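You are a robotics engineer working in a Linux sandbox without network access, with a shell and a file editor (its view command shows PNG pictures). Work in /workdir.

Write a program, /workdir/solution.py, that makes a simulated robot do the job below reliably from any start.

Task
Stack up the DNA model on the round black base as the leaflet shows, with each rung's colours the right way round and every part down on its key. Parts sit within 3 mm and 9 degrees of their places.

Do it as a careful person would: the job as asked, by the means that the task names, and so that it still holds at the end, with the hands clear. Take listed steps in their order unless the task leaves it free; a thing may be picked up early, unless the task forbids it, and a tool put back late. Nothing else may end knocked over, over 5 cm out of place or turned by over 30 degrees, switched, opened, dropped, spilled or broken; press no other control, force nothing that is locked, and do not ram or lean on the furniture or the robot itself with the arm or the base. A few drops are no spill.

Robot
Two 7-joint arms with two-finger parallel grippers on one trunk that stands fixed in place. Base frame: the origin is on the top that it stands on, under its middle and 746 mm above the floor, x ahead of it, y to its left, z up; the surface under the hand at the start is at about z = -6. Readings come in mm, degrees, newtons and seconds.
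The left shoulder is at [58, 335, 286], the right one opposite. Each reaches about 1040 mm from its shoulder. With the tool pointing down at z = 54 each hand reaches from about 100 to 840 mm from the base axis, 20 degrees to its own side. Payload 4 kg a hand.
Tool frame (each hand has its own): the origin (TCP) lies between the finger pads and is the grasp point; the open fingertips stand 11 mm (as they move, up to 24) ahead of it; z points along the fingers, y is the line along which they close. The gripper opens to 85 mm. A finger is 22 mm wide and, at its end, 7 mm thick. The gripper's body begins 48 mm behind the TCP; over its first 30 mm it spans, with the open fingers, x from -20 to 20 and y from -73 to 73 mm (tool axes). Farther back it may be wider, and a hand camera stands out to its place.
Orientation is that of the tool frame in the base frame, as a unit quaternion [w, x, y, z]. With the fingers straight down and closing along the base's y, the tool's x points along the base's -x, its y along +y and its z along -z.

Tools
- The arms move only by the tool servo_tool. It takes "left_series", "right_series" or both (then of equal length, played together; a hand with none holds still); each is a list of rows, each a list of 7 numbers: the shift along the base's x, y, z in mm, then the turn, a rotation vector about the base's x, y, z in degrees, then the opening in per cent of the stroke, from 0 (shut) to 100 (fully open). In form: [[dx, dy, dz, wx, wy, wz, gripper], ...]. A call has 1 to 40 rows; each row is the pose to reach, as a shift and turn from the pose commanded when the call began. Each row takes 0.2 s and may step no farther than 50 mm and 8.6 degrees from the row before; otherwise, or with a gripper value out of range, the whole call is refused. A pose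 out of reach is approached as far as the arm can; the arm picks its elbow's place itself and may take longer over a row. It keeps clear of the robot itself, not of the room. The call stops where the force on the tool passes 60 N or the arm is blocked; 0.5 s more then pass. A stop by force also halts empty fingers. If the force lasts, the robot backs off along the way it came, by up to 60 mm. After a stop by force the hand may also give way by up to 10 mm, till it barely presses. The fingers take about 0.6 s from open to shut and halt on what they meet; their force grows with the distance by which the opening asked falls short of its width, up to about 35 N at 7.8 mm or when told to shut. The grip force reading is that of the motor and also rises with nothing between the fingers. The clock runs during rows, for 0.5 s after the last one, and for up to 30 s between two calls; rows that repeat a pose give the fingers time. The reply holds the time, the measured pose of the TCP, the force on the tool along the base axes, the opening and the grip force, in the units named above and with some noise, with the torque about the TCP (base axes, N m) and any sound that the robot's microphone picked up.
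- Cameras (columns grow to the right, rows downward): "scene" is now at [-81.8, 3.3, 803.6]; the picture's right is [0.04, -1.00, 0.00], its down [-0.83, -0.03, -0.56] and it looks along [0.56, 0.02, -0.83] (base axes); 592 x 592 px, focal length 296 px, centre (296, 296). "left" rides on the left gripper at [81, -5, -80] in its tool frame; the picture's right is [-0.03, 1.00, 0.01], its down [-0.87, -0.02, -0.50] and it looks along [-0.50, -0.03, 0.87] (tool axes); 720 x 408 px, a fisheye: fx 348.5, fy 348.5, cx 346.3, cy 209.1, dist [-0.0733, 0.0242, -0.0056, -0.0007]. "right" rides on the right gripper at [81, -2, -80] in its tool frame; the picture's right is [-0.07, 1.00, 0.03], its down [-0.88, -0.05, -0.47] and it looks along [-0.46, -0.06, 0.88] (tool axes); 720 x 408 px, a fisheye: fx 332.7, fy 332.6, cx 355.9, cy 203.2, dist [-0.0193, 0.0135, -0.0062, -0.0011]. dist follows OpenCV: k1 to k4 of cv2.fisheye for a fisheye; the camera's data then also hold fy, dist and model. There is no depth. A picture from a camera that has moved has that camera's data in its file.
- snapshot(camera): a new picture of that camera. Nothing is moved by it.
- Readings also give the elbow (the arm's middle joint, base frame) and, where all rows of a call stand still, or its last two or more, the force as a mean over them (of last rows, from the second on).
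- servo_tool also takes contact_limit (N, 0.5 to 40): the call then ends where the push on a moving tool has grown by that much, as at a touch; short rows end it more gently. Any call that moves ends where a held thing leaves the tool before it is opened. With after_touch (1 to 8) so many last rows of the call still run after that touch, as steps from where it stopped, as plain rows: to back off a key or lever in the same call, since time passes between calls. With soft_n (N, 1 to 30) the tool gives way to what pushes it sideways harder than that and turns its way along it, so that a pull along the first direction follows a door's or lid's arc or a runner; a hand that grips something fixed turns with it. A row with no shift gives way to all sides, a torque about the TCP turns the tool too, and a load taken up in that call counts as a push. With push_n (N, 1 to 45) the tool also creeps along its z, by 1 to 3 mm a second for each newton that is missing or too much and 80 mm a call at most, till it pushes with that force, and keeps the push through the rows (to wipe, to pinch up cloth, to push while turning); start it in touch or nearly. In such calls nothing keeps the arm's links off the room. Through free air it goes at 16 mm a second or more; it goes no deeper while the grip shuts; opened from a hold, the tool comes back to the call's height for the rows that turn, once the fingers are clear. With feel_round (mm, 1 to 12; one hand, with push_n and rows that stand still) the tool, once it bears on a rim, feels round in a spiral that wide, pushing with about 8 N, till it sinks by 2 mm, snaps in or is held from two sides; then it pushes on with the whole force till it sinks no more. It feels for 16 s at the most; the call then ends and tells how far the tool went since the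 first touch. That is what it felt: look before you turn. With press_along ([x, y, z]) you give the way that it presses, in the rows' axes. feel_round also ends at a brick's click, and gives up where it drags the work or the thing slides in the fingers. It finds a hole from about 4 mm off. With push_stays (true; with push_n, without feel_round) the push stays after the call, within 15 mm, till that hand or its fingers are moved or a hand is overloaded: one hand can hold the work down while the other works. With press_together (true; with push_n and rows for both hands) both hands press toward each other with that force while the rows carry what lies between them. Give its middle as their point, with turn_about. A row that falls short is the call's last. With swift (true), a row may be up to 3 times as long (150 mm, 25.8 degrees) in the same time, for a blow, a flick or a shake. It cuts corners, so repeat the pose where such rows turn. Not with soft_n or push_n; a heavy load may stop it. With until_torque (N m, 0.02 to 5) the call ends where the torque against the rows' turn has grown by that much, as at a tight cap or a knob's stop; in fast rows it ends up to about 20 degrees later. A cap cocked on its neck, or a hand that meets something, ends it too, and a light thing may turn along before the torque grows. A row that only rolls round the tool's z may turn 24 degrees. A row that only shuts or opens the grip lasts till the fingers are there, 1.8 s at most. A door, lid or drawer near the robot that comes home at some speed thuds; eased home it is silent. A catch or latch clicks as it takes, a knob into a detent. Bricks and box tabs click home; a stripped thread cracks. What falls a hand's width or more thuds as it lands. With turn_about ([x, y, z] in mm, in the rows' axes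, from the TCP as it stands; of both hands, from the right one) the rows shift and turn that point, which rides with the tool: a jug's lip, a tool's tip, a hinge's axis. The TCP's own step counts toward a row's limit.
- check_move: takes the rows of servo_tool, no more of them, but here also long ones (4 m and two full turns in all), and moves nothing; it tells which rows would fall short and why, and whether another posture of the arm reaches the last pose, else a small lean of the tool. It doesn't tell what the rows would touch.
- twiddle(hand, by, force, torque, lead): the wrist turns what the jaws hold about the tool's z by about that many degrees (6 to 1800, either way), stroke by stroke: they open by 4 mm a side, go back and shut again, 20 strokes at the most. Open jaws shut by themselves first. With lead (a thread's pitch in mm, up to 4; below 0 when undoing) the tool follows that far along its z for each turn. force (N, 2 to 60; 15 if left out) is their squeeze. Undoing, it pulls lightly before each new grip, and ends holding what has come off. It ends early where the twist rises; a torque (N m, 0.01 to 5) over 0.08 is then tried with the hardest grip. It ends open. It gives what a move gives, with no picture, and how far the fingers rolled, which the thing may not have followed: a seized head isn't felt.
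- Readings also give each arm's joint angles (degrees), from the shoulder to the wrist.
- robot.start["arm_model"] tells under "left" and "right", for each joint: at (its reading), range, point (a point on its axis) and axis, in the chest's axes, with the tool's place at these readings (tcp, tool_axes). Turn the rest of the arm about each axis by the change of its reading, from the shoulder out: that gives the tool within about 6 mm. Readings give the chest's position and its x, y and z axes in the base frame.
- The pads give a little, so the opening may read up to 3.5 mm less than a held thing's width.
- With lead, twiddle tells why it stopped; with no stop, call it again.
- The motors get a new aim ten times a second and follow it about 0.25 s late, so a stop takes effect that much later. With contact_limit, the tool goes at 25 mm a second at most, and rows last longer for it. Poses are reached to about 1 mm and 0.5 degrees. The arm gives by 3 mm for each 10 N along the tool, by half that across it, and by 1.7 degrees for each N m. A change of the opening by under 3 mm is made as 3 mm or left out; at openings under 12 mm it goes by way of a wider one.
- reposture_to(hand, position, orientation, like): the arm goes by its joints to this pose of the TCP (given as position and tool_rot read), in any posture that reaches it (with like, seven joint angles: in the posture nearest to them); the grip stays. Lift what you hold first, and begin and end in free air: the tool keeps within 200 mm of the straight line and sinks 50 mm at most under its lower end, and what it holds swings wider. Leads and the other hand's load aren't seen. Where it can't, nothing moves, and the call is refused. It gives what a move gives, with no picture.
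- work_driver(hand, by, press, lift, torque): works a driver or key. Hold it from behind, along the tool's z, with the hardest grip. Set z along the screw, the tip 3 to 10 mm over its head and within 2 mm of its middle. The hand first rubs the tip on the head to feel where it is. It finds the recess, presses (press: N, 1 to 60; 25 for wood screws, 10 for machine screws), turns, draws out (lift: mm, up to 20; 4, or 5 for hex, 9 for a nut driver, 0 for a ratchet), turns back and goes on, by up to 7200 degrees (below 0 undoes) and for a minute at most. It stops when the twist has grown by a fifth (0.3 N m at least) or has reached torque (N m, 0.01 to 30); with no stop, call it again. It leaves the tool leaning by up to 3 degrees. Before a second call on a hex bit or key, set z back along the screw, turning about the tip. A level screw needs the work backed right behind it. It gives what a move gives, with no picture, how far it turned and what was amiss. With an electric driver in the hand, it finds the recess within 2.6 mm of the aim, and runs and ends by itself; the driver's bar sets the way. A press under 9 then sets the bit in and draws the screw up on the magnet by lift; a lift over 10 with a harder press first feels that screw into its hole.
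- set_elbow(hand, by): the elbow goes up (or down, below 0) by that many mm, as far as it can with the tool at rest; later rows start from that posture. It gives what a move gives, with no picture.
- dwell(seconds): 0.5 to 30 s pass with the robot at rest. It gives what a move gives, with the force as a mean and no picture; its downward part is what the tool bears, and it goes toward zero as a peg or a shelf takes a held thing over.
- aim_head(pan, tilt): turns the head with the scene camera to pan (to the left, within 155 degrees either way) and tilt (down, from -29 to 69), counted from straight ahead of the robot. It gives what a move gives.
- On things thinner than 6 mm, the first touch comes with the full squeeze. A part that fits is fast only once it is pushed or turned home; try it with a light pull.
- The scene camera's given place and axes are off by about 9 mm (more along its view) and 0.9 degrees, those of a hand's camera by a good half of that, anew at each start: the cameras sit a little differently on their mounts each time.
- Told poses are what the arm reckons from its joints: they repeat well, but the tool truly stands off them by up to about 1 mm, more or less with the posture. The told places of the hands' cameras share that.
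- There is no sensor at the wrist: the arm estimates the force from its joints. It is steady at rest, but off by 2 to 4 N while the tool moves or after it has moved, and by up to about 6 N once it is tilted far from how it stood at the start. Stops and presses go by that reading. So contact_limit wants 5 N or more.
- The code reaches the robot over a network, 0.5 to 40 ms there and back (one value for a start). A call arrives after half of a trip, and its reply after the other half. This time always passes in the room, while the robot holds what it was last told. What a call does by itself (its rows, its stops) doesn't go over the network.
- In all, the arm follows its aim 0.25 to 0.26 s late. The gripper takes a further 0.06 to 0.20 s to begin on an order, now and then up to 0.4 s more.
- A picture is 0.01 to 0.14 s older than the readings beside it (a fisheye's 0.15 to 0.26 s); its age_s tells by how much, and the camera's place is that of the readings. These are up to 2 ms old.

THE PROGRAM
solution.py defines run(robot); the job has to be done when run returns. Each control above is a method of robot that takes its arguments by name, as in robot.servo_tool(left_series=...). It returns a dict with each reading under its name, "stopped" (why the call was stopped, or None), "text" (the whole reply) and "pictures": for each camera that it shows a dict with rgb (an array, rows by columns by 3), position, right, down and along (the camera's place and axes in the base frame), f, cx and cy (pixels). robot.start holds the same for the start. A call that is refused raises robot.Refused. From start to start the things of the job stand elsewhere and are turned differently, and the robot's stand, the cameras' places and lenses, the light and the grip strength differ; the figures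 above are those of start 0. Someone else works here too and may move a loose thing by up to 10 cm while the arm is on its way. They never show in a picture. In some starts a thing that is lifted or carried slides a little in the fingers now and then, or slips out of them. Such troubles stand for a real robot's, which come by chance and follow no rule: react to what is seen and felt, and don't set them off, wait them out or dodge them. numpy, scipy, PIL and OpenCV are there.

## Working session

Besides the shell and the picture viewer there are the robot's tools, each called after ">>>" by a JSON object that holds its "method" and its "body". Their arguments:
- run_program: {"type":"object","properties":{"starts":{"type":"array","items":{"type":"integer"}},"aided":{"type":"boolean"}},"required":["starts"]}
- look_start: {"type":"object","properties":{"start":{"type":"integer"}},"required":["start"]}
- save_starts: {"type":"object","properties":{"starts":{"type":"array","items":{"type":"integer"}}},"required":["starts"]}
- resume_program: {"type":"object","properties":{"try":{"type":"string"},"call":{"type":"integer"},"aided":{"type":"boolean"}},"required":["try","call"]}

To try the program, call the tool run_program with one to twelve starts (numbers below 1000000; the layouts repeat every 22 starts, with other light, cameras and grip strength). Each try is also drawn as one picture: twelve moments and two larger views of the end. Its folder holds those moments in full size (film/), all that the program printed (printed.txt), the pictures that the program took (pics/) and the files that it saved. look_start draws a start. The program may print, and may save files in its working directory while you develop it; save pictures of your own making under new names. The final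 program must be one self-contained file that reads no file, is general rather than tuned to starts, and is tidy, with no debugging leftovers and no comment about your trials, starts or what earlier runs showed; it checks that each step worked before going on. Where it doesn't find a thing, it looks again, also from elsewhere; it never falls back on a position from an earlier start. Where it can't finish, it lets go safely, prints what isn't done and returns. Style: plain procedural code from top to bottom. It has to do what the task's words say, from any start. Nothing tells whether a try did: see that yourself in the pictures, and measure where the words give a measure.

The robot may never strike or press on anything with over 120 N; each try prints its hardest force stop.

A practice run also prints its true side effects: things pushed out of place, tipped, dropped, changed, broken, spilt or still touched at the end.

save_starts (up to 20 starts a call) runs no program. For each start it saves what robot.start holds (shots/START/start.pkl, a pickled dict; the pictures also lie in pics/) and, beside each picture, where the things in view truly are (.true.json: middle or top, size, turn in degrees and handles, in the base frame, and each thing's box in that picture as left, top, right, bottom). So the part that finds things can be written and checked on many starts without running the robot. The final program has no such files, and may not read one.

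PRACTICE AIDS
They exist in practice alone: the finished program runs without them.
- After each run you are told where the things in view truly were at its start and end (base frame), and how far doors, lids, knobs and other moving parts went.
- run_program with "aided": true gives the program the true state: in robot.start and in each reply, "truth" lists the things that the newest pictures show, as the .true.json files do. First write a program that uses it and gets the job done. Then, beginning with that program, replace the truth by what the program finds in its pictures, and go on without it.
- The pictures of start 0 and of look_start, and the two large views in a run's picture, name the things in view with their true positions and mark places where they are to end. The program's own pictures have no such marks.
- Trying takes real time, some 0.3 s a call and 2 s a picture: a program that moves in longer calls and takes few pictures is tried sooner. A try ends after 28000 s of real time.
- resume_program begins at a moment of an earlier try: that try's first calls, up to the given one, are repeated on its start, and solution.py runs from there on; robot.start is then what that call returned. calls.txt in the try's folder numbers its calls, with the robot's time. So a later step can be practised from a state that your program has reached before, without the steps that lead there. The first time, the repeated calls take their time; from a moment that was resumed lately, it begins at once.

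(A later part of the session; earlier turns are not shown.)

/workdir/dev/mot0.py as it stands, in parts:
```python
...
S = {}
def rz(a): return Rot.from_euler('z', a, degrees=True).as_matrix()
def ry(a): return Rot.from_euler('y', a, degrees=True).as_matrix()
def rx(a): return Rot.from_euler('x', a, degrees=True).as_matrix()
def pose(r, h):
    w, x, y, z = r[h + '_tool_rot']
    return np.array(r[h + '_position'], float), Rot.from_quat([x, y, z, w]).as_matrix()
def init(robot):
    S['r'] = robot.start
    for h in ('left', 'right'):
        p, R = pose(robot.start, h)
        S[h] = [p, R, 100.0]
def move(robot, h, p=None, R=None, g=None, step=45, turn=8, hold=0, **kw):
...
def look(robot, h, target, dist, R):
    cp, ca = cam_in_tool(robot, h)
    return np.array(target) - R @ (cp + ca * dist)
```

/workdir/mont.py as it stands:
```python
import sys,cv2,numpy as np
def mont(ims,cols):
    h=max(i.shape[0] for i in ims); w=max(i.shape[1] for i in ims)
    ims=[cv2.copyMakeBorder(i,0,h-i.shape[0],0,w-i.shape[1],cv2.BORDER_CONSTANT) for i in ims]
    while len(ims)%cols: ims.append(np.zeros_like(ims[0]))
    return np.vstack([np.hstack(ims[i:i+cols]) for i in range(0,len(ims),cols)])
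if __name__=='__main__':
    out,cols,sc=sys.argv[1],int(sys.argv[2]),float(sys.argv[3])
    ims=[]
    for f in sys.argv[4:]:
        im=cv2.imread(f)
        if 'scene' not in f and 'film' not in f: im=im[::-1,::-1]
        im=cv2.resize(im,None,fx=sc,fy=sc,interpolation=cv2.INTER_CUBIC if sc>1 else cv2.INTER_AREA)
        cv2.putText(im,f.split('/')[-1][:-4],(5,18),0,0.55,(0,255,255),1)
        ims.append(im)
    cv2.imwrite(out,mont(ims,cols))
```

```bash
cd /workdir; D=$(ls -d runs/*|tail -1); ls $D; sed -e 's/\] \[[^]]*\] w 85.2 None/]/' $D/printed.txt | cut -c1-900 | head -42
```

```text
calls.txt
film
film.png
log.pkl
pics
printed.txt
solution.py
left to [539. 258. 340.] err [ 0.3 -0.1  0.3] [-0.   -0.11  0.  ] F [0.6, -1.6, 0.4] 1.3 [-23.3, 35.9, -63.3, 68.4, 31.6, 92.9, 147.0] []
 3.9 [-67.5, 18.7, -72.7, 99.4, 18.6, 75.7, 171.1] [100.1, 453.2, 686.0] [399.7, 400.1, 300.4] 1.0994360446929932
 6.9 [-68.7, 20.1, -75.1, 99.5, 19.9, 76.0, 169.6] [101.1, -463.0, 683.1] [399.7, -400.4, 299.5] 1.2712833881378174
dict_keys([]) 8.0
dict_keys(['stopped', 'text', 'taken', 'truth', 'pictures'])
{'stopped': None, 'text': "left hand would fall short: row 1, 2 (row 1: the arm would meet the robot's body; short by 92.0 mm and 0.0 degrees; no clear posture reaches the last pose from here; it does with the tool turned by [0.0, 30.0, 0.0] degrees about the base axes)", 'left hand would fall short': "row 1, 2 (row 1: the arm would meet the robot's body; short by 92.0 mm and 0.0 degrees; no clear posture reaches the last pose from here; it does with the tool turned by [0.0, 30.0, 0.0] degrees about the base axes)", 'truth': [{'name': 'green and red rung', 'centre': [318.0, -273.0, 12.0], 'size': [114.0, 48.0, 20.0], 'yaw': -9.0, 'tilt': 0, 'foot_top_z': [1.0, 22.0]}, {'name': 'helix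 spacer', 'centre': [186.0, -123.0, 9.0], 'size': [24.0, 24.0, 16.0], 'yaw': 35.0, 'tilt': 0, 'foot_top_z': [1.0, 17.0]}, {'name': 'yellow and blue rung', 'centre': [313.0, -142.0, 12.0], 'size': [114.0, 48.0
{'stopped': None, 'text': "right hand would fall short: row 2, 3 (row 2: the arm would meet the robot's body; short by 22.0 mm and 6.0 degrees; no clear posture reaches the last pose from here; it does with the tool turned by [0.0, 30.0, 0.0] degrees about the base axes)", 'right hand would fall short': "row 2, 3 (row 2: the arm would meet the robot's body; short by 22.0 mm and 6.0 degrees; no clear posture reaches the last pose from here; it does with the tool turned by [0.0, 30.0, 0.0] degrees about the base axes)", 'truth': [{'name': 'green and red rung', 'centre': [318.0, -273.0, 12.0], 'size': [114.0, 48.0, 20.0], 'yaw': -9.0, 'tilt': 0, 'foot_top_z': [1.0, 22.0]}, {'name': 'helix spacer', 'centre': [186.0, -123.0, 9.0], 'size': [24.0, 24.0, 16.0], 'yaw': 35.0, 'tilt': 0, 'foot_top_z': [1.0, 17.0]}, {'name': 'yellow and blue rung', 'centre': [313.0, -142.0, 12.0], 'size': [114.0, 48
{'stopped': None, 'text': 'every row is in reach', 'every row is in reach': '', 'truth': [{'name': 'green and red rung', 'centre': [318.0, -273.0, 12.0], 'size': [114.0, 48.0, 20.0], 'yaw': -9.0, 'tilt': 0, 'foot_top_z': [1.0, 22.0]}, {'name': 'helix spacer', 'centre': [186.0, -123.0, 9.0], 'size': [24.0, 24.0, 16.0], 'yaw': 35.0, 'tilt': 0, 'foot_top_z': [1.0, 17.0]}, {'name': 'yellow and blue rung', 'centre': [313.0, -142.0, 12.0], 'size': [114.0, 48.0, 20.0], 'yaw': 6.0, 'tilt': 0, 'foot_top_z': [1.0, 22.0]}, {'name': 'helix spacer', 'centre': [223.0, -305.0, 9.0], 'size': [24.0, 24.0, 16.0], 'yaw': 51.0, 'tilt': 0, 'foot_top_z': [1.0, 17.0]}, {'name': 'yellow and blue rung', 'centre':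 [271.0, 281.0, 12.0], 'size': [114.0, 48.0, 20.0], 'yaw': 179.0, 'tilt': 0, 'foot_top_z': [1.0, 22.0]}, {'name': 'helix spacer', 'centre': [211.0, -252.0, 9.0], 'size': [24.0, 24.0, 16.0], 'yaw': 9.0, '
{'stopped': None, 'text': 'every row is in reach', 'every row is in reach': '', 'truth': [{'name': 'green and red rung', 'centre': [318.0, -273.0, 12.0], 'size': [114.0, 48.0, 20.0], 'yaw': -9.0, 'tilt': 0, 'foot_top_z': [1.0, 22.0]}, {'name': 'helix spacer', 'centre': [186.0, -123.0, 9.0], 'size': [24.0, 24.0, 16.0], 'yaw': 35.0, 'tilt': 0, 'foot_top_z': [1.0, 17.0]}, {'name': 'yellow and blue rung', 'centre': [313.0, -142.0, 12.0], 'size': [114.0, 48.0, 20.0], 'yaw': 6.0, 'tilt': 0, 'foot_top_z': [1.0, 22.0]}, {'name': 'helix spacer', 'centre': [223.0, -305.0, 9.0], 'size': [24.0, 24.0, 16.0], 'yaw': 51.0, 'tilt': 0, 'foot_top_z': [1.0, 17.0]}, {'name': 'yellow and blue rung', 'centre': [271.0, 281.0, 12.0], 'size': [114.0, 48.0, 20.0], 'yaw': 179.0, 'tilt': 0, 'foot_top_z': [1.0, 22.0]}, {'name': 'helix spacer', 'centre': [211.0, -252.0, 9.0], 'size': [24.0, 24.0, 16.0], 'yaw': 9.0, '
{'stopped': None, 'text': 'right hand would fall short: row 6, 7, 8, 9, 10, 11, 12 (row 6: joint 6, 7 at its end (1 is at the shoulder); short by 1.0 mm and 21.0 degrees; another posture of the arm reaches the last pose)', 'right hand would fall short': 'row 6, 7, 8, 9, 10, 11, 12 (row 6: joint 6, 7 at its end (1 is at the shoulder); short by 1.0 mm and 21.0 degrees; another posture of the arm reaches the last pose)', 'truth': [{'name': 'green and red rung', 'centre': [318.0, -273.0, 12.0], 'size': [114.0, 48.0, 20.0], 'yaw': -9.0, 'tilt': 0, 'foot_top_z': [1.0, 22.0]}, {'name': 'helix spacer', 'centre': [186.0, -123.0, 9.0], 'size': [24.0, 24.0, 16.0], 'yaw': 35.0, 'tilt': 0, 'foot_top_z':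 [1.0, 17.0]}, {'name': 'yellow and blue rung', 'centre': [313.0, -142.0, 12.0], 'size': [114.0, 48.0, 20.0], 'yaw': 6.0, 'tilt': 0, 'foot_top_z': [1.0, 22.0]}, {'name': 'helix spacer', 'centre': [223.
left to [300.  50. 200.] err [0.5 0.4 0. ] [-0.11  0.    0.11] F [0.0, -2.1, 0.9] 11.1 [5.6, 27.2, -60.7, 108.5, 27.3, 60.3, 102.3] []
left to [272.4   6.9  70.3] err [ 0.5  1.  -0.2] [0.   0.   0.11] F [0.6, -1.4, 1.1] 12.6 [25.6, 40.5, -45.2, 115.3, 43.1, 42.4, 82.3] []
left to [237.8   8.8 131.1] err [ 0.1 -1.3  0.1] [-0.23 -0.23  0.  ] F [1.0, -1.3, 0.6] 14.4 [23.7, 32.7, -52.8, 115.0, 34.8, 49.1, 84.1] []
left to [225.2  40.9  79. ] err [ 0.4 -0.1 -0.7] [0.   0.   0.03] F [0.7, -1.3, 1.1] 16.4 [34.4, 30.8, -34.5, 124.8, 31.9, 33.2, 42.6] []
left to [257.1   4.4  70.3] err [-0.5 -0.2  0.1] [ 0.08  0.08 -0.16] F [0.4, -1.0, 1.6] 18.3 [43.3, 33.0, -21.3, 116.8, 20.7, 33.9, 11.2] []
left to [296.6  17.9  84.8] err [0.1 0.4 0.7] [-0.2  -0.16  0.03] F [1.4, 0.2, 1.2] 19.6 [14.1, 31.5, -35.7, 129.0, 18.2, 10.7, 29.1] []
left to [314.1  20.2 113.8] err [-0.1 -0.6 -0.1] [-0.17  0.19 -0.03] F [0.6, 0.4, 1.0] 21.7 [42.1, 28.1, -11.4, 111.0, 7.7, 41.6, -12.9] []
left to [259.6 -10.9  70.3] err [-0.3  0.5 -1.3] [ 0.23 -0.    0.11] F [0.6, -1.6, 0.7] 23.6 [61.1, 32.1, 2.2, 114.9, -1.9, 33.2, -57.8] []
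left to [286.9 -41.4  84.5] err [0.7 0.  0.6] [ 0.23 -0.18 -0.03] F [-0.4, -1.1, 1.6] 24.7 [46.8, 39.4, -5.6, 97.1, -9.7, 53.4, -44.9] []
left to [226.6 -22.9  84.5] err [-0.5 -0.   0.6] [0.27 0.32 0.04] F [1.1, -0.6, 0.3] 27.8 [54.8, 40.0, -21.3, 100.2, 20.6, 58.8, 3.4] []
left to [300. 100. 150.] err [ 0.4 -0.1  0.2] [-0.34  0.23 -0.11] F [0.7, -1.3, 1.3] 30.8 [1.7, 26.6, -55.5, 119.4, 29.0, 48.6, 105.9] []
left to [300. 100. 150.] err [-0.5  0.5 -0.6] [ 0.23 -0.11  0.23] F [1.1, -0.1, 0.7] 31.5 [2.5, 26.3, -55.0, 119.5, 29.2, 48.6, 104.9] []
left to [300. 100. 150.] err [ 0.3 -0.7 -0.3] [0.23 0.   0.23] F [1.6, -0.5, 0.8] 32.3 [2.6, 26.5, -55.0, 119.3, 29.3, 48.8, 104.9] []
left to [300. 100. 150.] err [0.1 0.4 0.2] [ 0.11 -0.11 -0.23] F [1.3, -0.7, 0.7] 33.0 [2.2, 26.4, -55.3, 119.4, 29.3, 48.8, 105.5] []
left to [300.2 100.  150. ] err [-0.1  0.4  0.2] [ 0.11 -0.11 -0.23] F [1.3, -0.7, 0.7] 33.7 [2.2, 26.4, -55.3, 119.4, 29.3, 48.8, 105.5] []
left to [300.4 100.  150. ] err [-0.3  0.4  0.2] [ 0.11 -0.11 -0.23] F [1.3, -0.7, 0.7] 34.4 [2.2, 26.4, -55.3, 119.4, 29.3, 48.8, 105.5] []
left to [300.6 100.  150. ] err [-0.5  0.4  0.2] [ 0.11 -0.11 -0.23] F [1.3, -0.8, 0.7] 35.1 [2.2, 26.4, -55.3, 119.4, 29.3, 48.8, 105.5] []
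left to [300.8 100.  150. ] err [0.6 0.7 0.5] [ 0.23 -0.11 -0.23] F [1.4, -0.7, 0.7] 35.8 [2.2, 26.5, -55.2, 119.2, 29.3, 48.9, 105.6] []
left to [301. 100. 150.] err [0.3 0.7 0.4] [ 0.11 -0.11 -0.23] F [1.4, -0.7, 0.7] 36.5 [2.2, 26.5, -55.2, 119.3, 29.3, 48.9, 105.6] []
left to [301.2 100.  150. ] err [0.1 0.7 0.5] [ 0.11 -0.11 -0.23] F [1.4, -0.7, 0.7] 37.2 [2.2, 26.5, -55.2, 119.3, 29.3, 48.9, 105.6] []
left to [301.2 100.  145. ] err [0.1 0.8 0.3] [-0.34  0.   -0.34] F [0.9, -0.4, 0.6] 38.3 [2.2, 26.9, -54.9, 119.9, 29.9, 47.6, 105.3] []
left to [301.2 100.  140. ] err [0.3 0.5 0.2] [-0.34  0.   -0.23] F [0.8, -0.5, 1.1] 39.4 [2.8, 27.5, -54.2, 120.4, 30.6, 46.7, 104.6] []
left to [301.2 100.  135. ] err [-0.6  0.5  0.3] [-0.34  0.   -0.34] F [0.9, -1.2, 0.4] 40.5 [3.4, 27.9, -53.6, 120.9, 31.4, 45.9, 103.9] []
left to [301.2 100.  130. ] err [-0.1  0.1  0. ] [-0.34  0.   -0.34] F [0.6, -0.8, 0.0] 41.6 [4.1, 28.6, -52.8, 121.2, 32.2, 45.1, 103.2] []
left to [301.2 100.  125. ] err [0.3 0.2 0.9] [-0.34  0.   -0.34] F [0.8, -1.1, 0.9] 42.8 [4.6, 29.0, -52.2, 121.5, 32.9, 44.4, 102.6] []
left to [301.2 100.  120. ] err [-0.1  0.1  0.2] [-0.34  0.   -0.34] F [0.7, -0.3, 1.2] 43.9 [5.3, 29.5, -51.4, 122.0, 33.8, 43.5, 101.8] []
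left to [400. 400. 300.] err [-0.3  0.1  0.5] [-0.69 -0.11 -0.34] F [0.4, -1.6, 0.6] 46.2 [-71.6, 27.4, -86.1, 99.4, 27.2, 79.5, 161.1] []
right to [300. -50. 200.] err [ 0.8 -0.1  1.2] [-0.23 -0.23 -0.11] F [1.0, -1.1, -0.9] 49.2 [5.9, 27.2, -60.7, 108.2, 27.5, 60.8, 102.0] []
right to [277.3  10.   73.8] err [-0.  -0.3  0.7] [-0.34 -0.23  0.  ] F [1.3, -1.7, -0.3] 50.7 [27.0, 41.6, -45.7, 111.7, 42.5, 45.3, 82.6] []
right to [245.   14.5 135.7] err [0.8 0.2 0.1] [0.34 0.23 0.  ] F [0.5, -1.2, -1.6] 52.6 [25.3, 34.7, -52.6, 110.4, 34.7, 52.0, 84.6] []
right to [226.5  47.   82.7] err [-0.5  0.8 -0.6] [-0.15  0.06 -0.08] F [1.7, -2.4, 0.6] 54.5 [30.2, 46.8, -56.8, 109.5, 50.0, 53.0, 112.6] []
right to [254.    9.3  73.8] err [-0.2 -0.2  0.3] [ 0.16  0.16 -0.16] F [-0.5, 0.5, 0.3] 56.4 [19.0, 52.2, -66.4, 114.1, 59.2, 57.1, 154.2] []
```

```bash
cd /workdir
python3 - <<'E'
import pickle,numpy as np
st=pickle.load(open('/workdir/shots/0/start.pkl','rb'));c=st['pictures']['scene']
for u,v in [(148,228),(461,231),(32,498),(568,522),(293,408),(316,408),(198,398),(418,406)]:
    d=c['along']+c['right']*(u-c['cx'])/c['f']+c['down']*(v-c['cy'])/c['f']
    print((c['position']+d*(-6-c['position'][2])/d[2]).round())
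E
sed -i 's/^    print(h, .to., p.round.*/    print(h[0], p.round(1), "e", (pm - p).round(1), "F", r[h + "_force"], "w", r[h+"_grip_width"], r[h+"_grip_force"], (r["stopped"] or "")[:200], np.round(r[h+"_joint angles"]).astype(int) if S.get("q") else "", [l for l in r["text"].split("\\n") if "sound" in l or "heard" in l] or "")/' dev/mot0.py
cat > dev/ex3.py <<'E'
def sync(h):
    p, R = pose(S['r'], h); S[h][0] = p; S[h][1] = R
LOG = []
def snap(robot, h, tag):
    r = robot.snapshot(camera=h)
    LOG.append((tag, h, r['pictures'][h], {k: v for k, v in S['r'].items() if k not in ('pictures', 'text')}))
    return r
def T(psi, tilt=0): return rz(psi) @ ry(tilt) @ np.diag([1., -1, -1])
def run(robot):
    init(robot); S['q'] = 1
    move(robot, 'left', [539, 258, 340])
    for h, s in (('left', 1), ('right', -1)):
        r = robot.reposture_to(hand=h, position=[400, 400 * s, 300], orientation=[0, 1, 0, 0], like=[-10, 10, 0, 90, 0, 80, 0])
        S['r'] = r; sync(h); print(r['time_s'], r[h + '_joint angles'], r[h + '_elbow'], r[h+'_position'])
    robot.aim_head(pan=0, tilt=62); snap(robot, 'scene', 'scene')
    h = 'left'
    move(robot, h, [360, 120, 150], T(12), 30)
    move(robot, h, [360, 120, 26], T(12), 30); S['q'] = 0
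    move(robot, h, [360, 120, 10], T(12), 30, step=0.5, contact_limit=6)
    move(robot, h, S[h][0] + [0, 0, -2], step=0.5, hold=2)
    move(robot, h, [360, 120, 26], T(12), 48, hold=2)
    move(robot, h, [360, 120, 10], T(12), 48, step=0.5, contact_limit=6); S['q'] = 1
    move(robot, h, [360, 120, 70], T(12))
    move(robot, h, [282, 161, 70], T(12)); snap(robot, h, 'pre')
    move(robot, h, [282, 161, 26], T(12), step=10); snap(robot, h, 'pre')
    move(robot, h, g=0); snap(robot, h, 'grip')
    move(robot, h, [282, 161, 150]); snap(robot, h, 'held')
    move(robot, h, [330, 60, 200], T(0))
    Rs = rx(-90) @ T(0)
    move(robot, h, [330, 40, 200], Rs)
    for tl, d in ((60, 150), (40, 150)):
        R = T(-90, tl) 
        move(robot, 'right', look(robot, 'right', [330, 16, 200], d, R), R); snap(robot, 'right', 'under')
    move(robot, h, [330, 20, 200], T(0))
    R = T(-90, 60)
    move(robot, 'right', look(robot, 'right', [330, 16, 180], 170, R), R); snap(robot, 'right', 'side')
    move(robot, 'right', [400, -300, 200], T(-60))
    B = np.array([266, -2, 0.]); psi = -112
    move(robot, h, B + [0, 0, 90], T(psi)); snap(robot, h, 'over'); S['q'] = 0
    for off, dy in (((0, 0), 0), ((0, 1), 0), ((0, -1), 0), ((0, 2), 0), ((0, -2), 0), ((0, 3), 0), ((0, -3), 0), ((1, 0), 0), ((-1, 0), 0), ((2, 0), 0), ((-2, 0), 0), ((3, 0), 0), ((-3, 0), 0), ((0, 0), 5), ((0, 0), -5), ((0, 0), 10), ((0, 0), -10), ((0, 0), 0)):
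        o = rz(psi) @ np.array([*off, 0.]); print('off', off, dy)
        move(robot, h, B + o + [0, 0, 58], T(psi + dy))
        move(robot, h, B + o + [0, 0, 43], T(psi + dy), step=0.7, contact_limit=5)
        if off == (0, 0) and dy == 0: snap(robot, h, 'in')
        z = S[h][0][2]
        move(robot, h, B + o + [0, 0, 58], T(psi + dy), step=5)
    move(robot, h, B + [0, 0, 43], T(psi), step=0.7, contact_limit=5)
    move(robot, h, g=48); move(robot, h, B + [0, 0, 90], T(psi), step=10); snap(robot, h, 'placed')
    pickle.dump(LOG, open('log.pkl', 'wb'))
E
cat dev/mot0.py dev/ex3.py > solution.py
```

```text
[763. 617.  -6.]
[ 796. -602.   -6.]
[-110.  600.   -6.]
[-105. -591.   -6.]
[109.  19.  -6.]
[112. -42.  -6.]
[125. 275.  -6.]
[ 128. -311.   -6.]
```

>>> {"method": "run_program", "body": {"starts": [0], "aided": true}}

```text
start 0: the program ran to its end; ended at 145 s after 92 calls; force stops 0; side effects: none; picture: runs/006_start0/film.png
truly, at the start (base frame, mm): green and red rung middle [318.0, -273.0, 12.0], turned -9.0 degrees; helix spacer middle [186.0, -123.0, 9.0], turned 35.0 degrees; yellow and blue rung middle [313.0, -142.0, 12.0], turned 6.0 degrees; helix spacer middle [223.0, -305.0, 9.0], turned 51.0 degrees; yellow and blue rung middle [271.0, 281.0, 12.0], turned 179.0 degrees; helix spacer middle [211.0, -252.0, 9.0], turned 9.0 degrees; green and red rung middle [282.0, 161.0, 12.0], turned 12.0 degrees; helix spacer middle [208.0, -342.0, 9.0], turned 24.0 degrees; green and red rung middle [324.0, -357.0, 12.0], turned 157.0 degrees; helix spacer middle [187.0, 339.0, 9.0], turned -157.0 degrees; yellow and blue rung middle [305.0, -200.0, 12.0], turned 1.0 degrees; helix spacer middle [154.0, 283.0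, 9.0], turned -165.0 degrees; green and red rung middle [280.0, 228.0, 12.0], turned 176.0 degrees; helix spacer middle [176.0, 227.0, 9.0], turned -92.0 degrees; yellow and blue rung middle [318.0, 395.0, 11.0], turned -106.0 degrees; helix leaflet middle [561.0, 148.0, 126.0], turned -99.0 degrees
truly, at the end (base frame, mm): green and red rung middle [318.0, -273.0, 12.0], turned -9.0 degrees; helix spacer middle [186.0, -123.0, 9.0], turned 35.0 degrees; yellow and blue rung middle [313.0, -142.0, 12.0], turned 6.0 degrees; helix spacer middle [223.0, -305.0, 9.0], turned 51.0 degrees; yellow and blue rung middle [271.0, 281.0, 12.0], turned 179.0 degrees; helix spacer middle [211.0, -252.0, 9.0], turned 9.0 degrees; green and red rung middle [266.0, -1.0, 33.0], turned -113.0 degrees; helix spacer middle [208.0, -342.0, 9.0], turned 24.0 degrees; green and red rung middle [324.0, -357.0, 12.0], turned 157.0 degrees; helix spacer middle [187.0, 339.0, 9.0], turned -157.0 degrees; yellow and blue rung middle [305.0, -200.0, 12.0], turned 1.0 degrees; helix spacer middle [154.0, 283.0, 9.0], turned -165.0 degrees; green and red rung middle [280.0, 228.0, 12.0], turned 176.0 degrees; helix spacer middle [176.0, 227.0, 9.0], turned -92.0 degrees; yellow and blue rung middle [318.0, 395.0, 11.0], turned -106.0 degrees; helix base middle [266.0, -1.0, 11.0], turned -112.0 degrees
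 tool changed by as much as was asked; the commanded pose now lies on the row's line, as far along as the tool got  
l [267.1   0.8  58. ] e [0.8 0.6 0.4] F [0.8, -1.3, 0.3] w 24.5 34.3   
off (0, 0) 5
l [266.  -2.  58.] e [0.1 0.9 0. ] F [0.4, -1.5, -0.1] w 24.5 34.6   
l [266.  -2.  43.] e [0.3 0.2 9.6] F [0.7, -1.1, 0.9] w 24.5 34.9 stopped in row 12 (left hand): the force on the tool changed by as much as was asked; the commanded pose now lies on the row's line, as far along as the tool got  
l [266.  -2.  58.] e [0.1 0.5 0.3] F [0.7, -0.9, -0.5] w 24.5 34.5   
off (0, 0) -5
l [266.  -2.  58.] e [0.2 0.  0.5] F [1.1, -1.0, 0.7] w 24.5 35.2   
l [266.  -2.  43.] e [0.1 0.5 9.4] F [0.6, -0.7, 1.5] w 24.5 34.6 stopped in row 12 (left hand): the force on the tool changed by as much as was asked; the commanded pose now lies on the row's line, as far along as the tool got  
l [266.  -2.  58.] e [0.2 0.3 0.5] F [0.2, -0.9, 0.7] w 24.5 34.8   
off (0, 0) 10
l [266.  -2.  58.] e [-0.2 -0.3  0.9] F [0.3, -0.8, 0.1] w 24.5 34.8   
l [266.  -2.  43.] e [ 0.   0.1 10.2] F [0.6, -0.8, 0.6] w 24.5 34.7 stopped in row 11 (left hand): the force on the tool changed by as much as was asked; the commanded pose now lies on the row's line, as far along as the tool got  
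l [266.  -2.  58.] e [-0.1  0.1  0.6] F [0.4, -1.0, 0.4] w 24.5 35.2   
off (0, 0) -10
l [266.  -2.  58.] e [ 0.  -0.1  0.4] F [0.8, -0.6, 0.9] w 24.5 35.0   
l [266.  -2.  43.] e [-0.1 -0.2 10.2] F [0.9, -0.7, 1.4] w 24.5 35.3 stopped in row 8 (left hand): the force on the tool changed by as much as was asked; the commanded pose now lies on the row's line, as far along as the tool got  
l [266.  -2.  58.] e [-0.2  0.   0.5] F [1.3, -0.6, 0.8] w 24.5 35.0   
off (0, 0) 0
l [266.  -2.  58.] e [-0.6  0.2  0. ] F [1.0, -1.0, 0.7] w 24.5 34.8   
l [266.  -2.  43.] e [0.1 0.  9.7] F [0.5, -1.3, 1.2] w 24.5 34.7 stopped in row 12 (left hand): the force on the tool changed by as much as was asked; the commanded pose now lies on the row's line, as far along as the tool got  
l [266.  -2.  58.] e [-0.6  0.3  0.2] F [-0.4, -1.1, 0.8] w 24.5 34.4   
l [266.  -2.  43.] e [0.  0.1 9.7] F [0.2, -1.0, 1.6] w 24.5 34.8 stopped in row 12 (left hand): the force on the tool changed by as much as was asked; the commanded pose now lies on the row's line, as far along as the tool got  
l [266.   -1.9  52.7] e [ 0.   0.  -0.1] F [-0.1, -1.0, 1.2] w 40.5 0.1   
l [266.  -2.  90.] e [-0.6 -0.3 -0.3] F [0.2, -1.4, 1.2] w 40.5 0.1
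```

```bash
cd /workdir; D=$(ls -d runs/*|tail -1); grep -v ' 58\. *\]' $D/printed.txt | cut -c1-150; grep -m1 stopped $D/printed.txt; ls $D/pics/*.png | wc -l; python3 mont.py v/a.png 2 1.2 $(ls $D/pics/*.png | grep -v 000_ | grep -v scene | sed -n '4,9p')
```

```text
l [539. 258. 340.] e [0.3 0.6 0.8] F [0.8, -1.6, -0.1] w 85.2 0.0  [-24  36 -63  68  32  93 147] 
8.7 [-23.2, 6.9, -13.1, 100.7, 1.9, 72.5, 9.7] [103.1, 355.2, 704.0] [399.8, 399.7, 300.2]
16.1 [-22.2, 6.8, -11.8, 100.7, 1.7, 72.6, 10.1] [103.0, -352.9, 704.0] [399.8, -400.4, 300.7]
l [360. 120. 150.] e [ 0.9  0.6 -0.1] F [0.9, -0.4, 1.0] w 25.7 0.0  [ 18  22 -22 115  11  46 -58] 
l [360. 120.  26.] e [0.8 0.4 0. ] F [1.5, -0.9, 1.4] w 25.7 0.1  [ 25  37 -13 122  20  23 -66] 
l [360. 120.  10.] e [0.8 0.6 7.3] F [-0.2, -0.4, 2.4] w 25.7 0.2 stopped in row 23 (left hand): the force on the tool changed by as much as was asked
l [360.8 120.6  15.3] e [ 0.  -0.1  1.9] F [-0.3, -0.1, 6.7] w 25.7 1.0   
l [360. 120.  26.] e [-0.4 -0.4 -1. ] F [0.2, -0.9, 0.8] w 40.8 0.0   
l [360. 120.  10.] e [-0.4 -0.5  5.9] F [0.7, -1.4, 2.2] w 40.8 0.0 stopped in row 25 (left hand): the force on the tool changed by as much as was ask
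l [360. 120.  70.] e [-0.3  0.4  0. ] F [0.5, -1.2, 0.6] w 40.8 0.0  [ 23  31 -16 120  16  31 -62] 
l [282. 161.  70.] e [-0.4  1.   0.6] F [0.5, -1.4, 2.2] w 40.8 0.0  [ 25  24 -15 136  16  22 -66] 
l [282. 161.  26.] e [-0.1  0.3 -0.6] F [0.4, -0.7, 1.0] w 40.8 0.1  [ 31  32  -8 137  20  12 -69] 
l [282. 161.  26.] e [-0.2  0.2  0.4] F [0.3, -0.5, 1.1] w 24.5 34.4  [ 31  32  -8 137  20  12 -69] 
l [282. 161. 150.] e [-0.3  0.3  0.2] F [0.0, -1.2, 0.7] w 24.5 34.7  [ 18  12 -22 129   6  41 -56] 
l [330.  60. 200.] e [ 0.3 -0.2 -0.4] F [0.0, -2.0, -0.1] w 24.5 34.8  [ 24  20 -27 107  11  56 -56] 
l [330.  40. 200.] e [ 0.2 -5.2 -2.3] F [1.2, 0.4, 0.7] w 24.5 34.6 stopped in row 9 (left hand): the arm was blocked (upper arm on something outside)
r [318.  -24.9 236.7] e [-0.4  0.7 -0.6] F [1.7, -0.8, 0.2] w 85.2 0.0  [-16  23 -30 137 -84  47 -27] 
r [318.   -9.9 248.5] e [ 0.3  0.1 -0.2] F [2.1, 0.1, -0.4] w 85.2 0.0  [  8   9 -19 126 -56  40 -74] 
l [330.  20. 200.] e [ 0.1 -0.1  0.1] F [-0.3, -1.6, 1.1] w 24.5 34.7  [ 33  22 -22 102  10  58 -58] 
r [316.7 -44.9 217.6] e [-0.2  0.9 -0.7] F [1.5, 1.7, 0.3] w 85.2 0.1  [-20  27 -30 139 -83  47 -20] 
r [ 400. -300.  200.] e [ 0.1 -0.2  0. ] F [-0.6, -0.6, 1.1] w 85.2 0.0  [  2  12  -4 114   1  53 -65] 
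l [266.  -2.  90.] e [-0.6  0.3  0.3] F [0.5, -1.4, 1.2] w 24.5 34.8  [ 27  38 -44 114  38  44  18] 
off (0, 0) 0
l [266.  -2.  43.] e [0.  0.3 9.2] F [1.8, -3.0, 2.2] w 24.5 34.6 stopped in row 12 (left hand): the force on the tool changed by as much as was asked
off (0, 1) 0
l [266.9  -2.4  43. ] e [0.2 0.4 9.5] F [2.3, -1.8, 1.2] w 24.5 35.0 stopped in row 12 (left hand): the force on the tool changed by as much as was as
off (0, -1) 0
l [265.1  -1.6  43. ] e [-0.1 -0.6  9.9] F [1.6, -2.9, 1.7] w 24.5 35.4 stopped in row 12 (left hand): the force on the tool changed by as much as was
off (0, 2) 0
l [267.9  -2.7  43. ] e [-0.6 -0.1 10. ] F [1.0, -2.1, 1.0] w 24.5 34.3 stopped in row 11 (left hand): the force on the tool changed by as much as was
off (0, -2) 0
l [264.1  -1.3  43. ] e [ 0.9 -0.1  9.9] F [0.9, -1.4, 1.2] w 24.5 35.0 stopped in row 12 (left hand): the force on the tool changed by as much as was
off (0, 3) 0
l [268.8  -3.1  43. ] e [-0.6  0.2 11. ] F [0.0, -1.0, 1.6] w 24.5 34.5 stopped in row 10 (left hand): the force on the tool changed by as much as was
off (0, -3) 0
l [263.2  -0.9  43. ] e [-0.1 -0.7 11.2] F [0.3, -0.7, 1.3] w 24.5 35.1 stopped in row 10 (left hand): the force on the tool changed by as much as was
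off (1, 0) 0
l [265.6  -2.9  43. ] e [-0.1  0.5  9.7] F [-0.3, -1.4, 0.8] w 24.5 35.1 stopped in row 12 (left hand): the force on the tool changed by as much as wa
off (-1, 0) 0
l [266.4  -1.1  43. ] e [-0.1 -0.4  4.8] F [0.8, -0.9, 1.7] w 24.5 35.0 stopped in row 19 (left hand): the force on the tool changed by as much as was
off (2, 0) 0
l [265.3  -3.9  43. ] e [ 0.2  0.4 11.1] F [0.5, -1.7, 1.6] w 24.5 34.9 stopped in row 10 (left hand): the force on the tool changed by as much as was
off (-2, 0) 0
l [ 2.667e+02 -1.000e-01  5.800e+01] e [ 0.2  0.1 -0.4] F [-0.1, -1.9, 0.1] w 24.5 35.0   
l [ 2.667e+02 -1.000e-01  4.300e+01] e [-0.2  0.   9. ] F [0.0, -1.2, 1.7] w 24.5 34.6 stopped in row 13 (left hand): the force on the tool changed by
l [ 2.667e+02 -1.000e-01  5.800e+01] e [0.3 0.  0.1] F [0.2, -1.0, 0.7] w 24.5 34.7   
off (3, 0) 0
l [264.9  -4.8  43. ] e [ 0.   0.4 10.9] F [-0.3, -1.8, 0.8] w 24.5 34.9 stopped in row 10 (left hand): the force on the tool changed by as much as wa
off (-3, 0) 0
l [267.1   0.8  43. ] e [-0.1 -1.   9.4] F [0.0, -0.9, 1.4] w 24.5 34.8 stopped in row 12 (left hand): the force on the tool changed by as much as was
off (0, 0) 5
l [266.  -2.  43.] e [0.3 0.2 9.6] F [0.7, -1.1, 0.9] w 24.5 34.9 stopped in row 12 (left hand): the force on the tool changed by as much as was asked
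off (0, 0) -5
l [266.  -2.  43.] e [0.1 0.5 9.4] F [0.6, -0.7, 1.5] w 24.5 34.6 stopped in row 12 (left hand): the force on the tool changed by as much as was asked
off (0, 0) 10
l [266.  -2.  43.] e [ 0.   0.1 10.2] F [0.6, -0.8, 0.6] w 24.5 34.7 stopped in row 11 (left hand): the force on the tool changed by as much as was as
off (0, 0) -10
l [266.  -2.  43.] e [-0.1 -0.2 10.2] F [0.9, -0.7, 1.4] w 24.5 35.3 stopped in row 8 (left hand): the force on the tool changed by as much as was ask
off (0, 0) 0
l [266.  -2.  43.] e [0.1 0.  9.7] F [0.5, -1.3, 1.2] w 24.5 34.7 stopped in row 12 (left hand): the force on the tool changed by as much as was asked
l [266.  -2.  43.] e [0.  0.1 9.7] F [0.2, -1.0, 1.6] w 24.5 34.8 stopped in row 12 (left hand): the force on the tool changed by as much as was asked
l [266.   -1.9  52.7] e [ 0.   0.  -0.1] F [-0.1, -1.0, 1.2] w 40.5 0.1   
l [266.  -2.  90.] e [-0.6 -0.3 -0.3] F [0.2, -1.4, 1.2] w 40.5 0.1   
l [360. 120.  10.] e [0.8 0.6 7.3] F [-0.2, -0.4, 2.4] w 25.7 0.2 stopped in row 23 (left hand): the force on the tool changed by as much as was asked; the commanded pose now lies on the row's line, as far along as the tool got  
15
```

View /workdir/v/a.png

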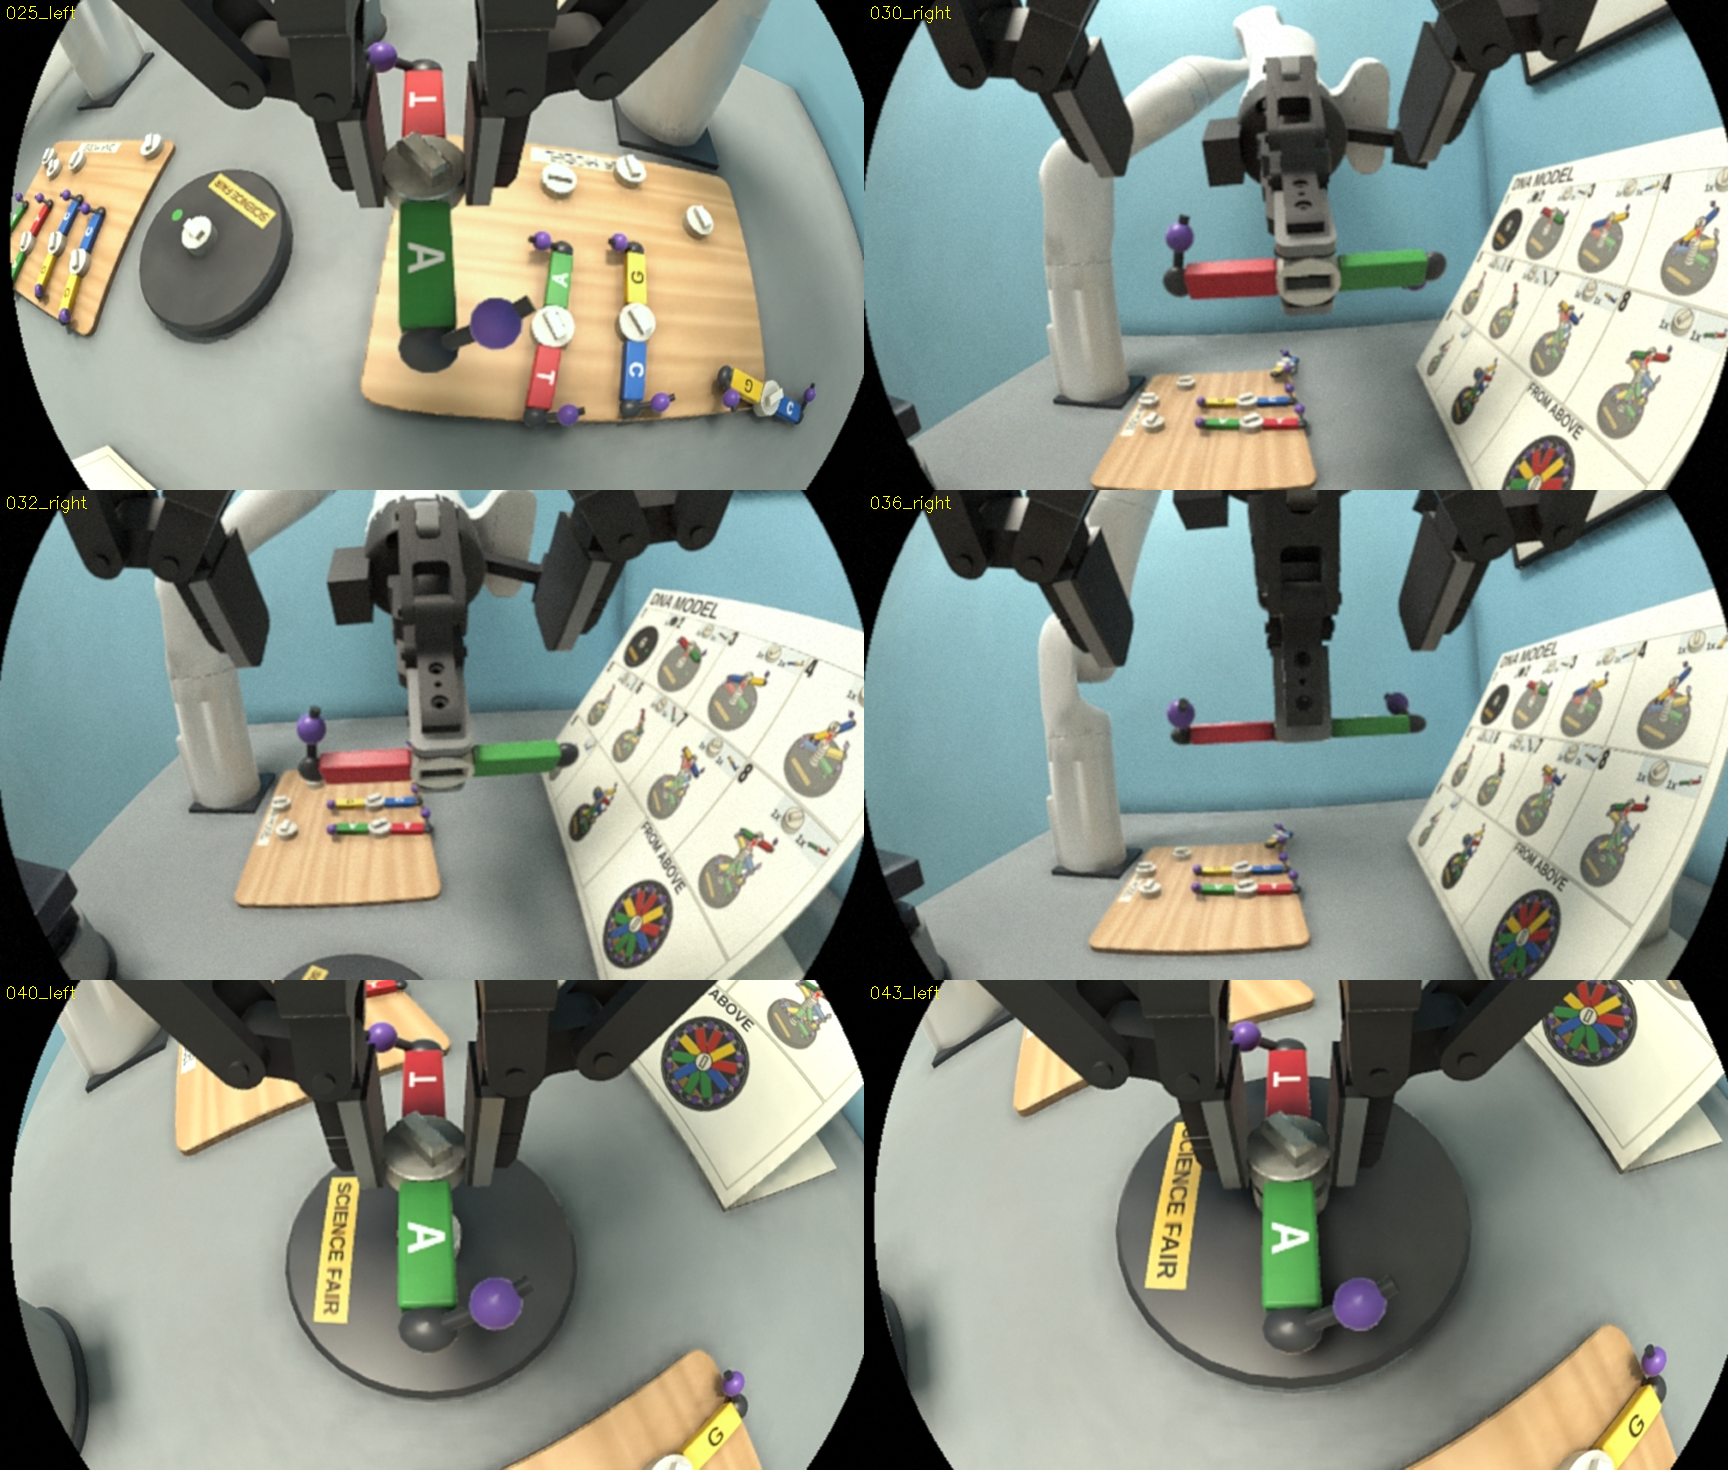

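```bash
cd /workdir
python3 - <<'E'
import cv2,numpy as np,glob
from mont import mont
D='/workdir/runs/006_start0/pics/'
print(sorted(x[-12:] for x in glob.glob(D+'*.png')))
def crop(f,x,y,r=45,s=7,g=1):
    im=cv2.imread(f)[::-1,::-1]
    c=im[y-r:y+r,x-r:x+r].astype(float)*g
    return cv2.resize(np.clip(c,0,255).astype(np.uint8),None,fx=s,fy=s,interpolation=cv2.INTER_CUBIC)
F=sorted(glob.glob(D+'*left.png'))
cv2.imwrite('v/a.png',mont([crop(D+'030_right.png',370,235,g=1.4),crop(D+'032_right.png',368,235,g=1.4),crop(D+'025_left.png',352,135,g=1.8),crop('/workdir/runs/004_start0/pics/038_left.png',355,222),crop(F[1],355,195),crop(F[-1],355,190)],3))
E
```

```text
['000_left.png', '00_right.png', '00_scene.png', '018_left.png', '020_left.png', '022_left.png', '025_left.png', '040_left.png', '043_left.png', '07_scene.png', '107_left.png', '112_left.png', '30_right.png', '32_right.png', '36_right.png']
```

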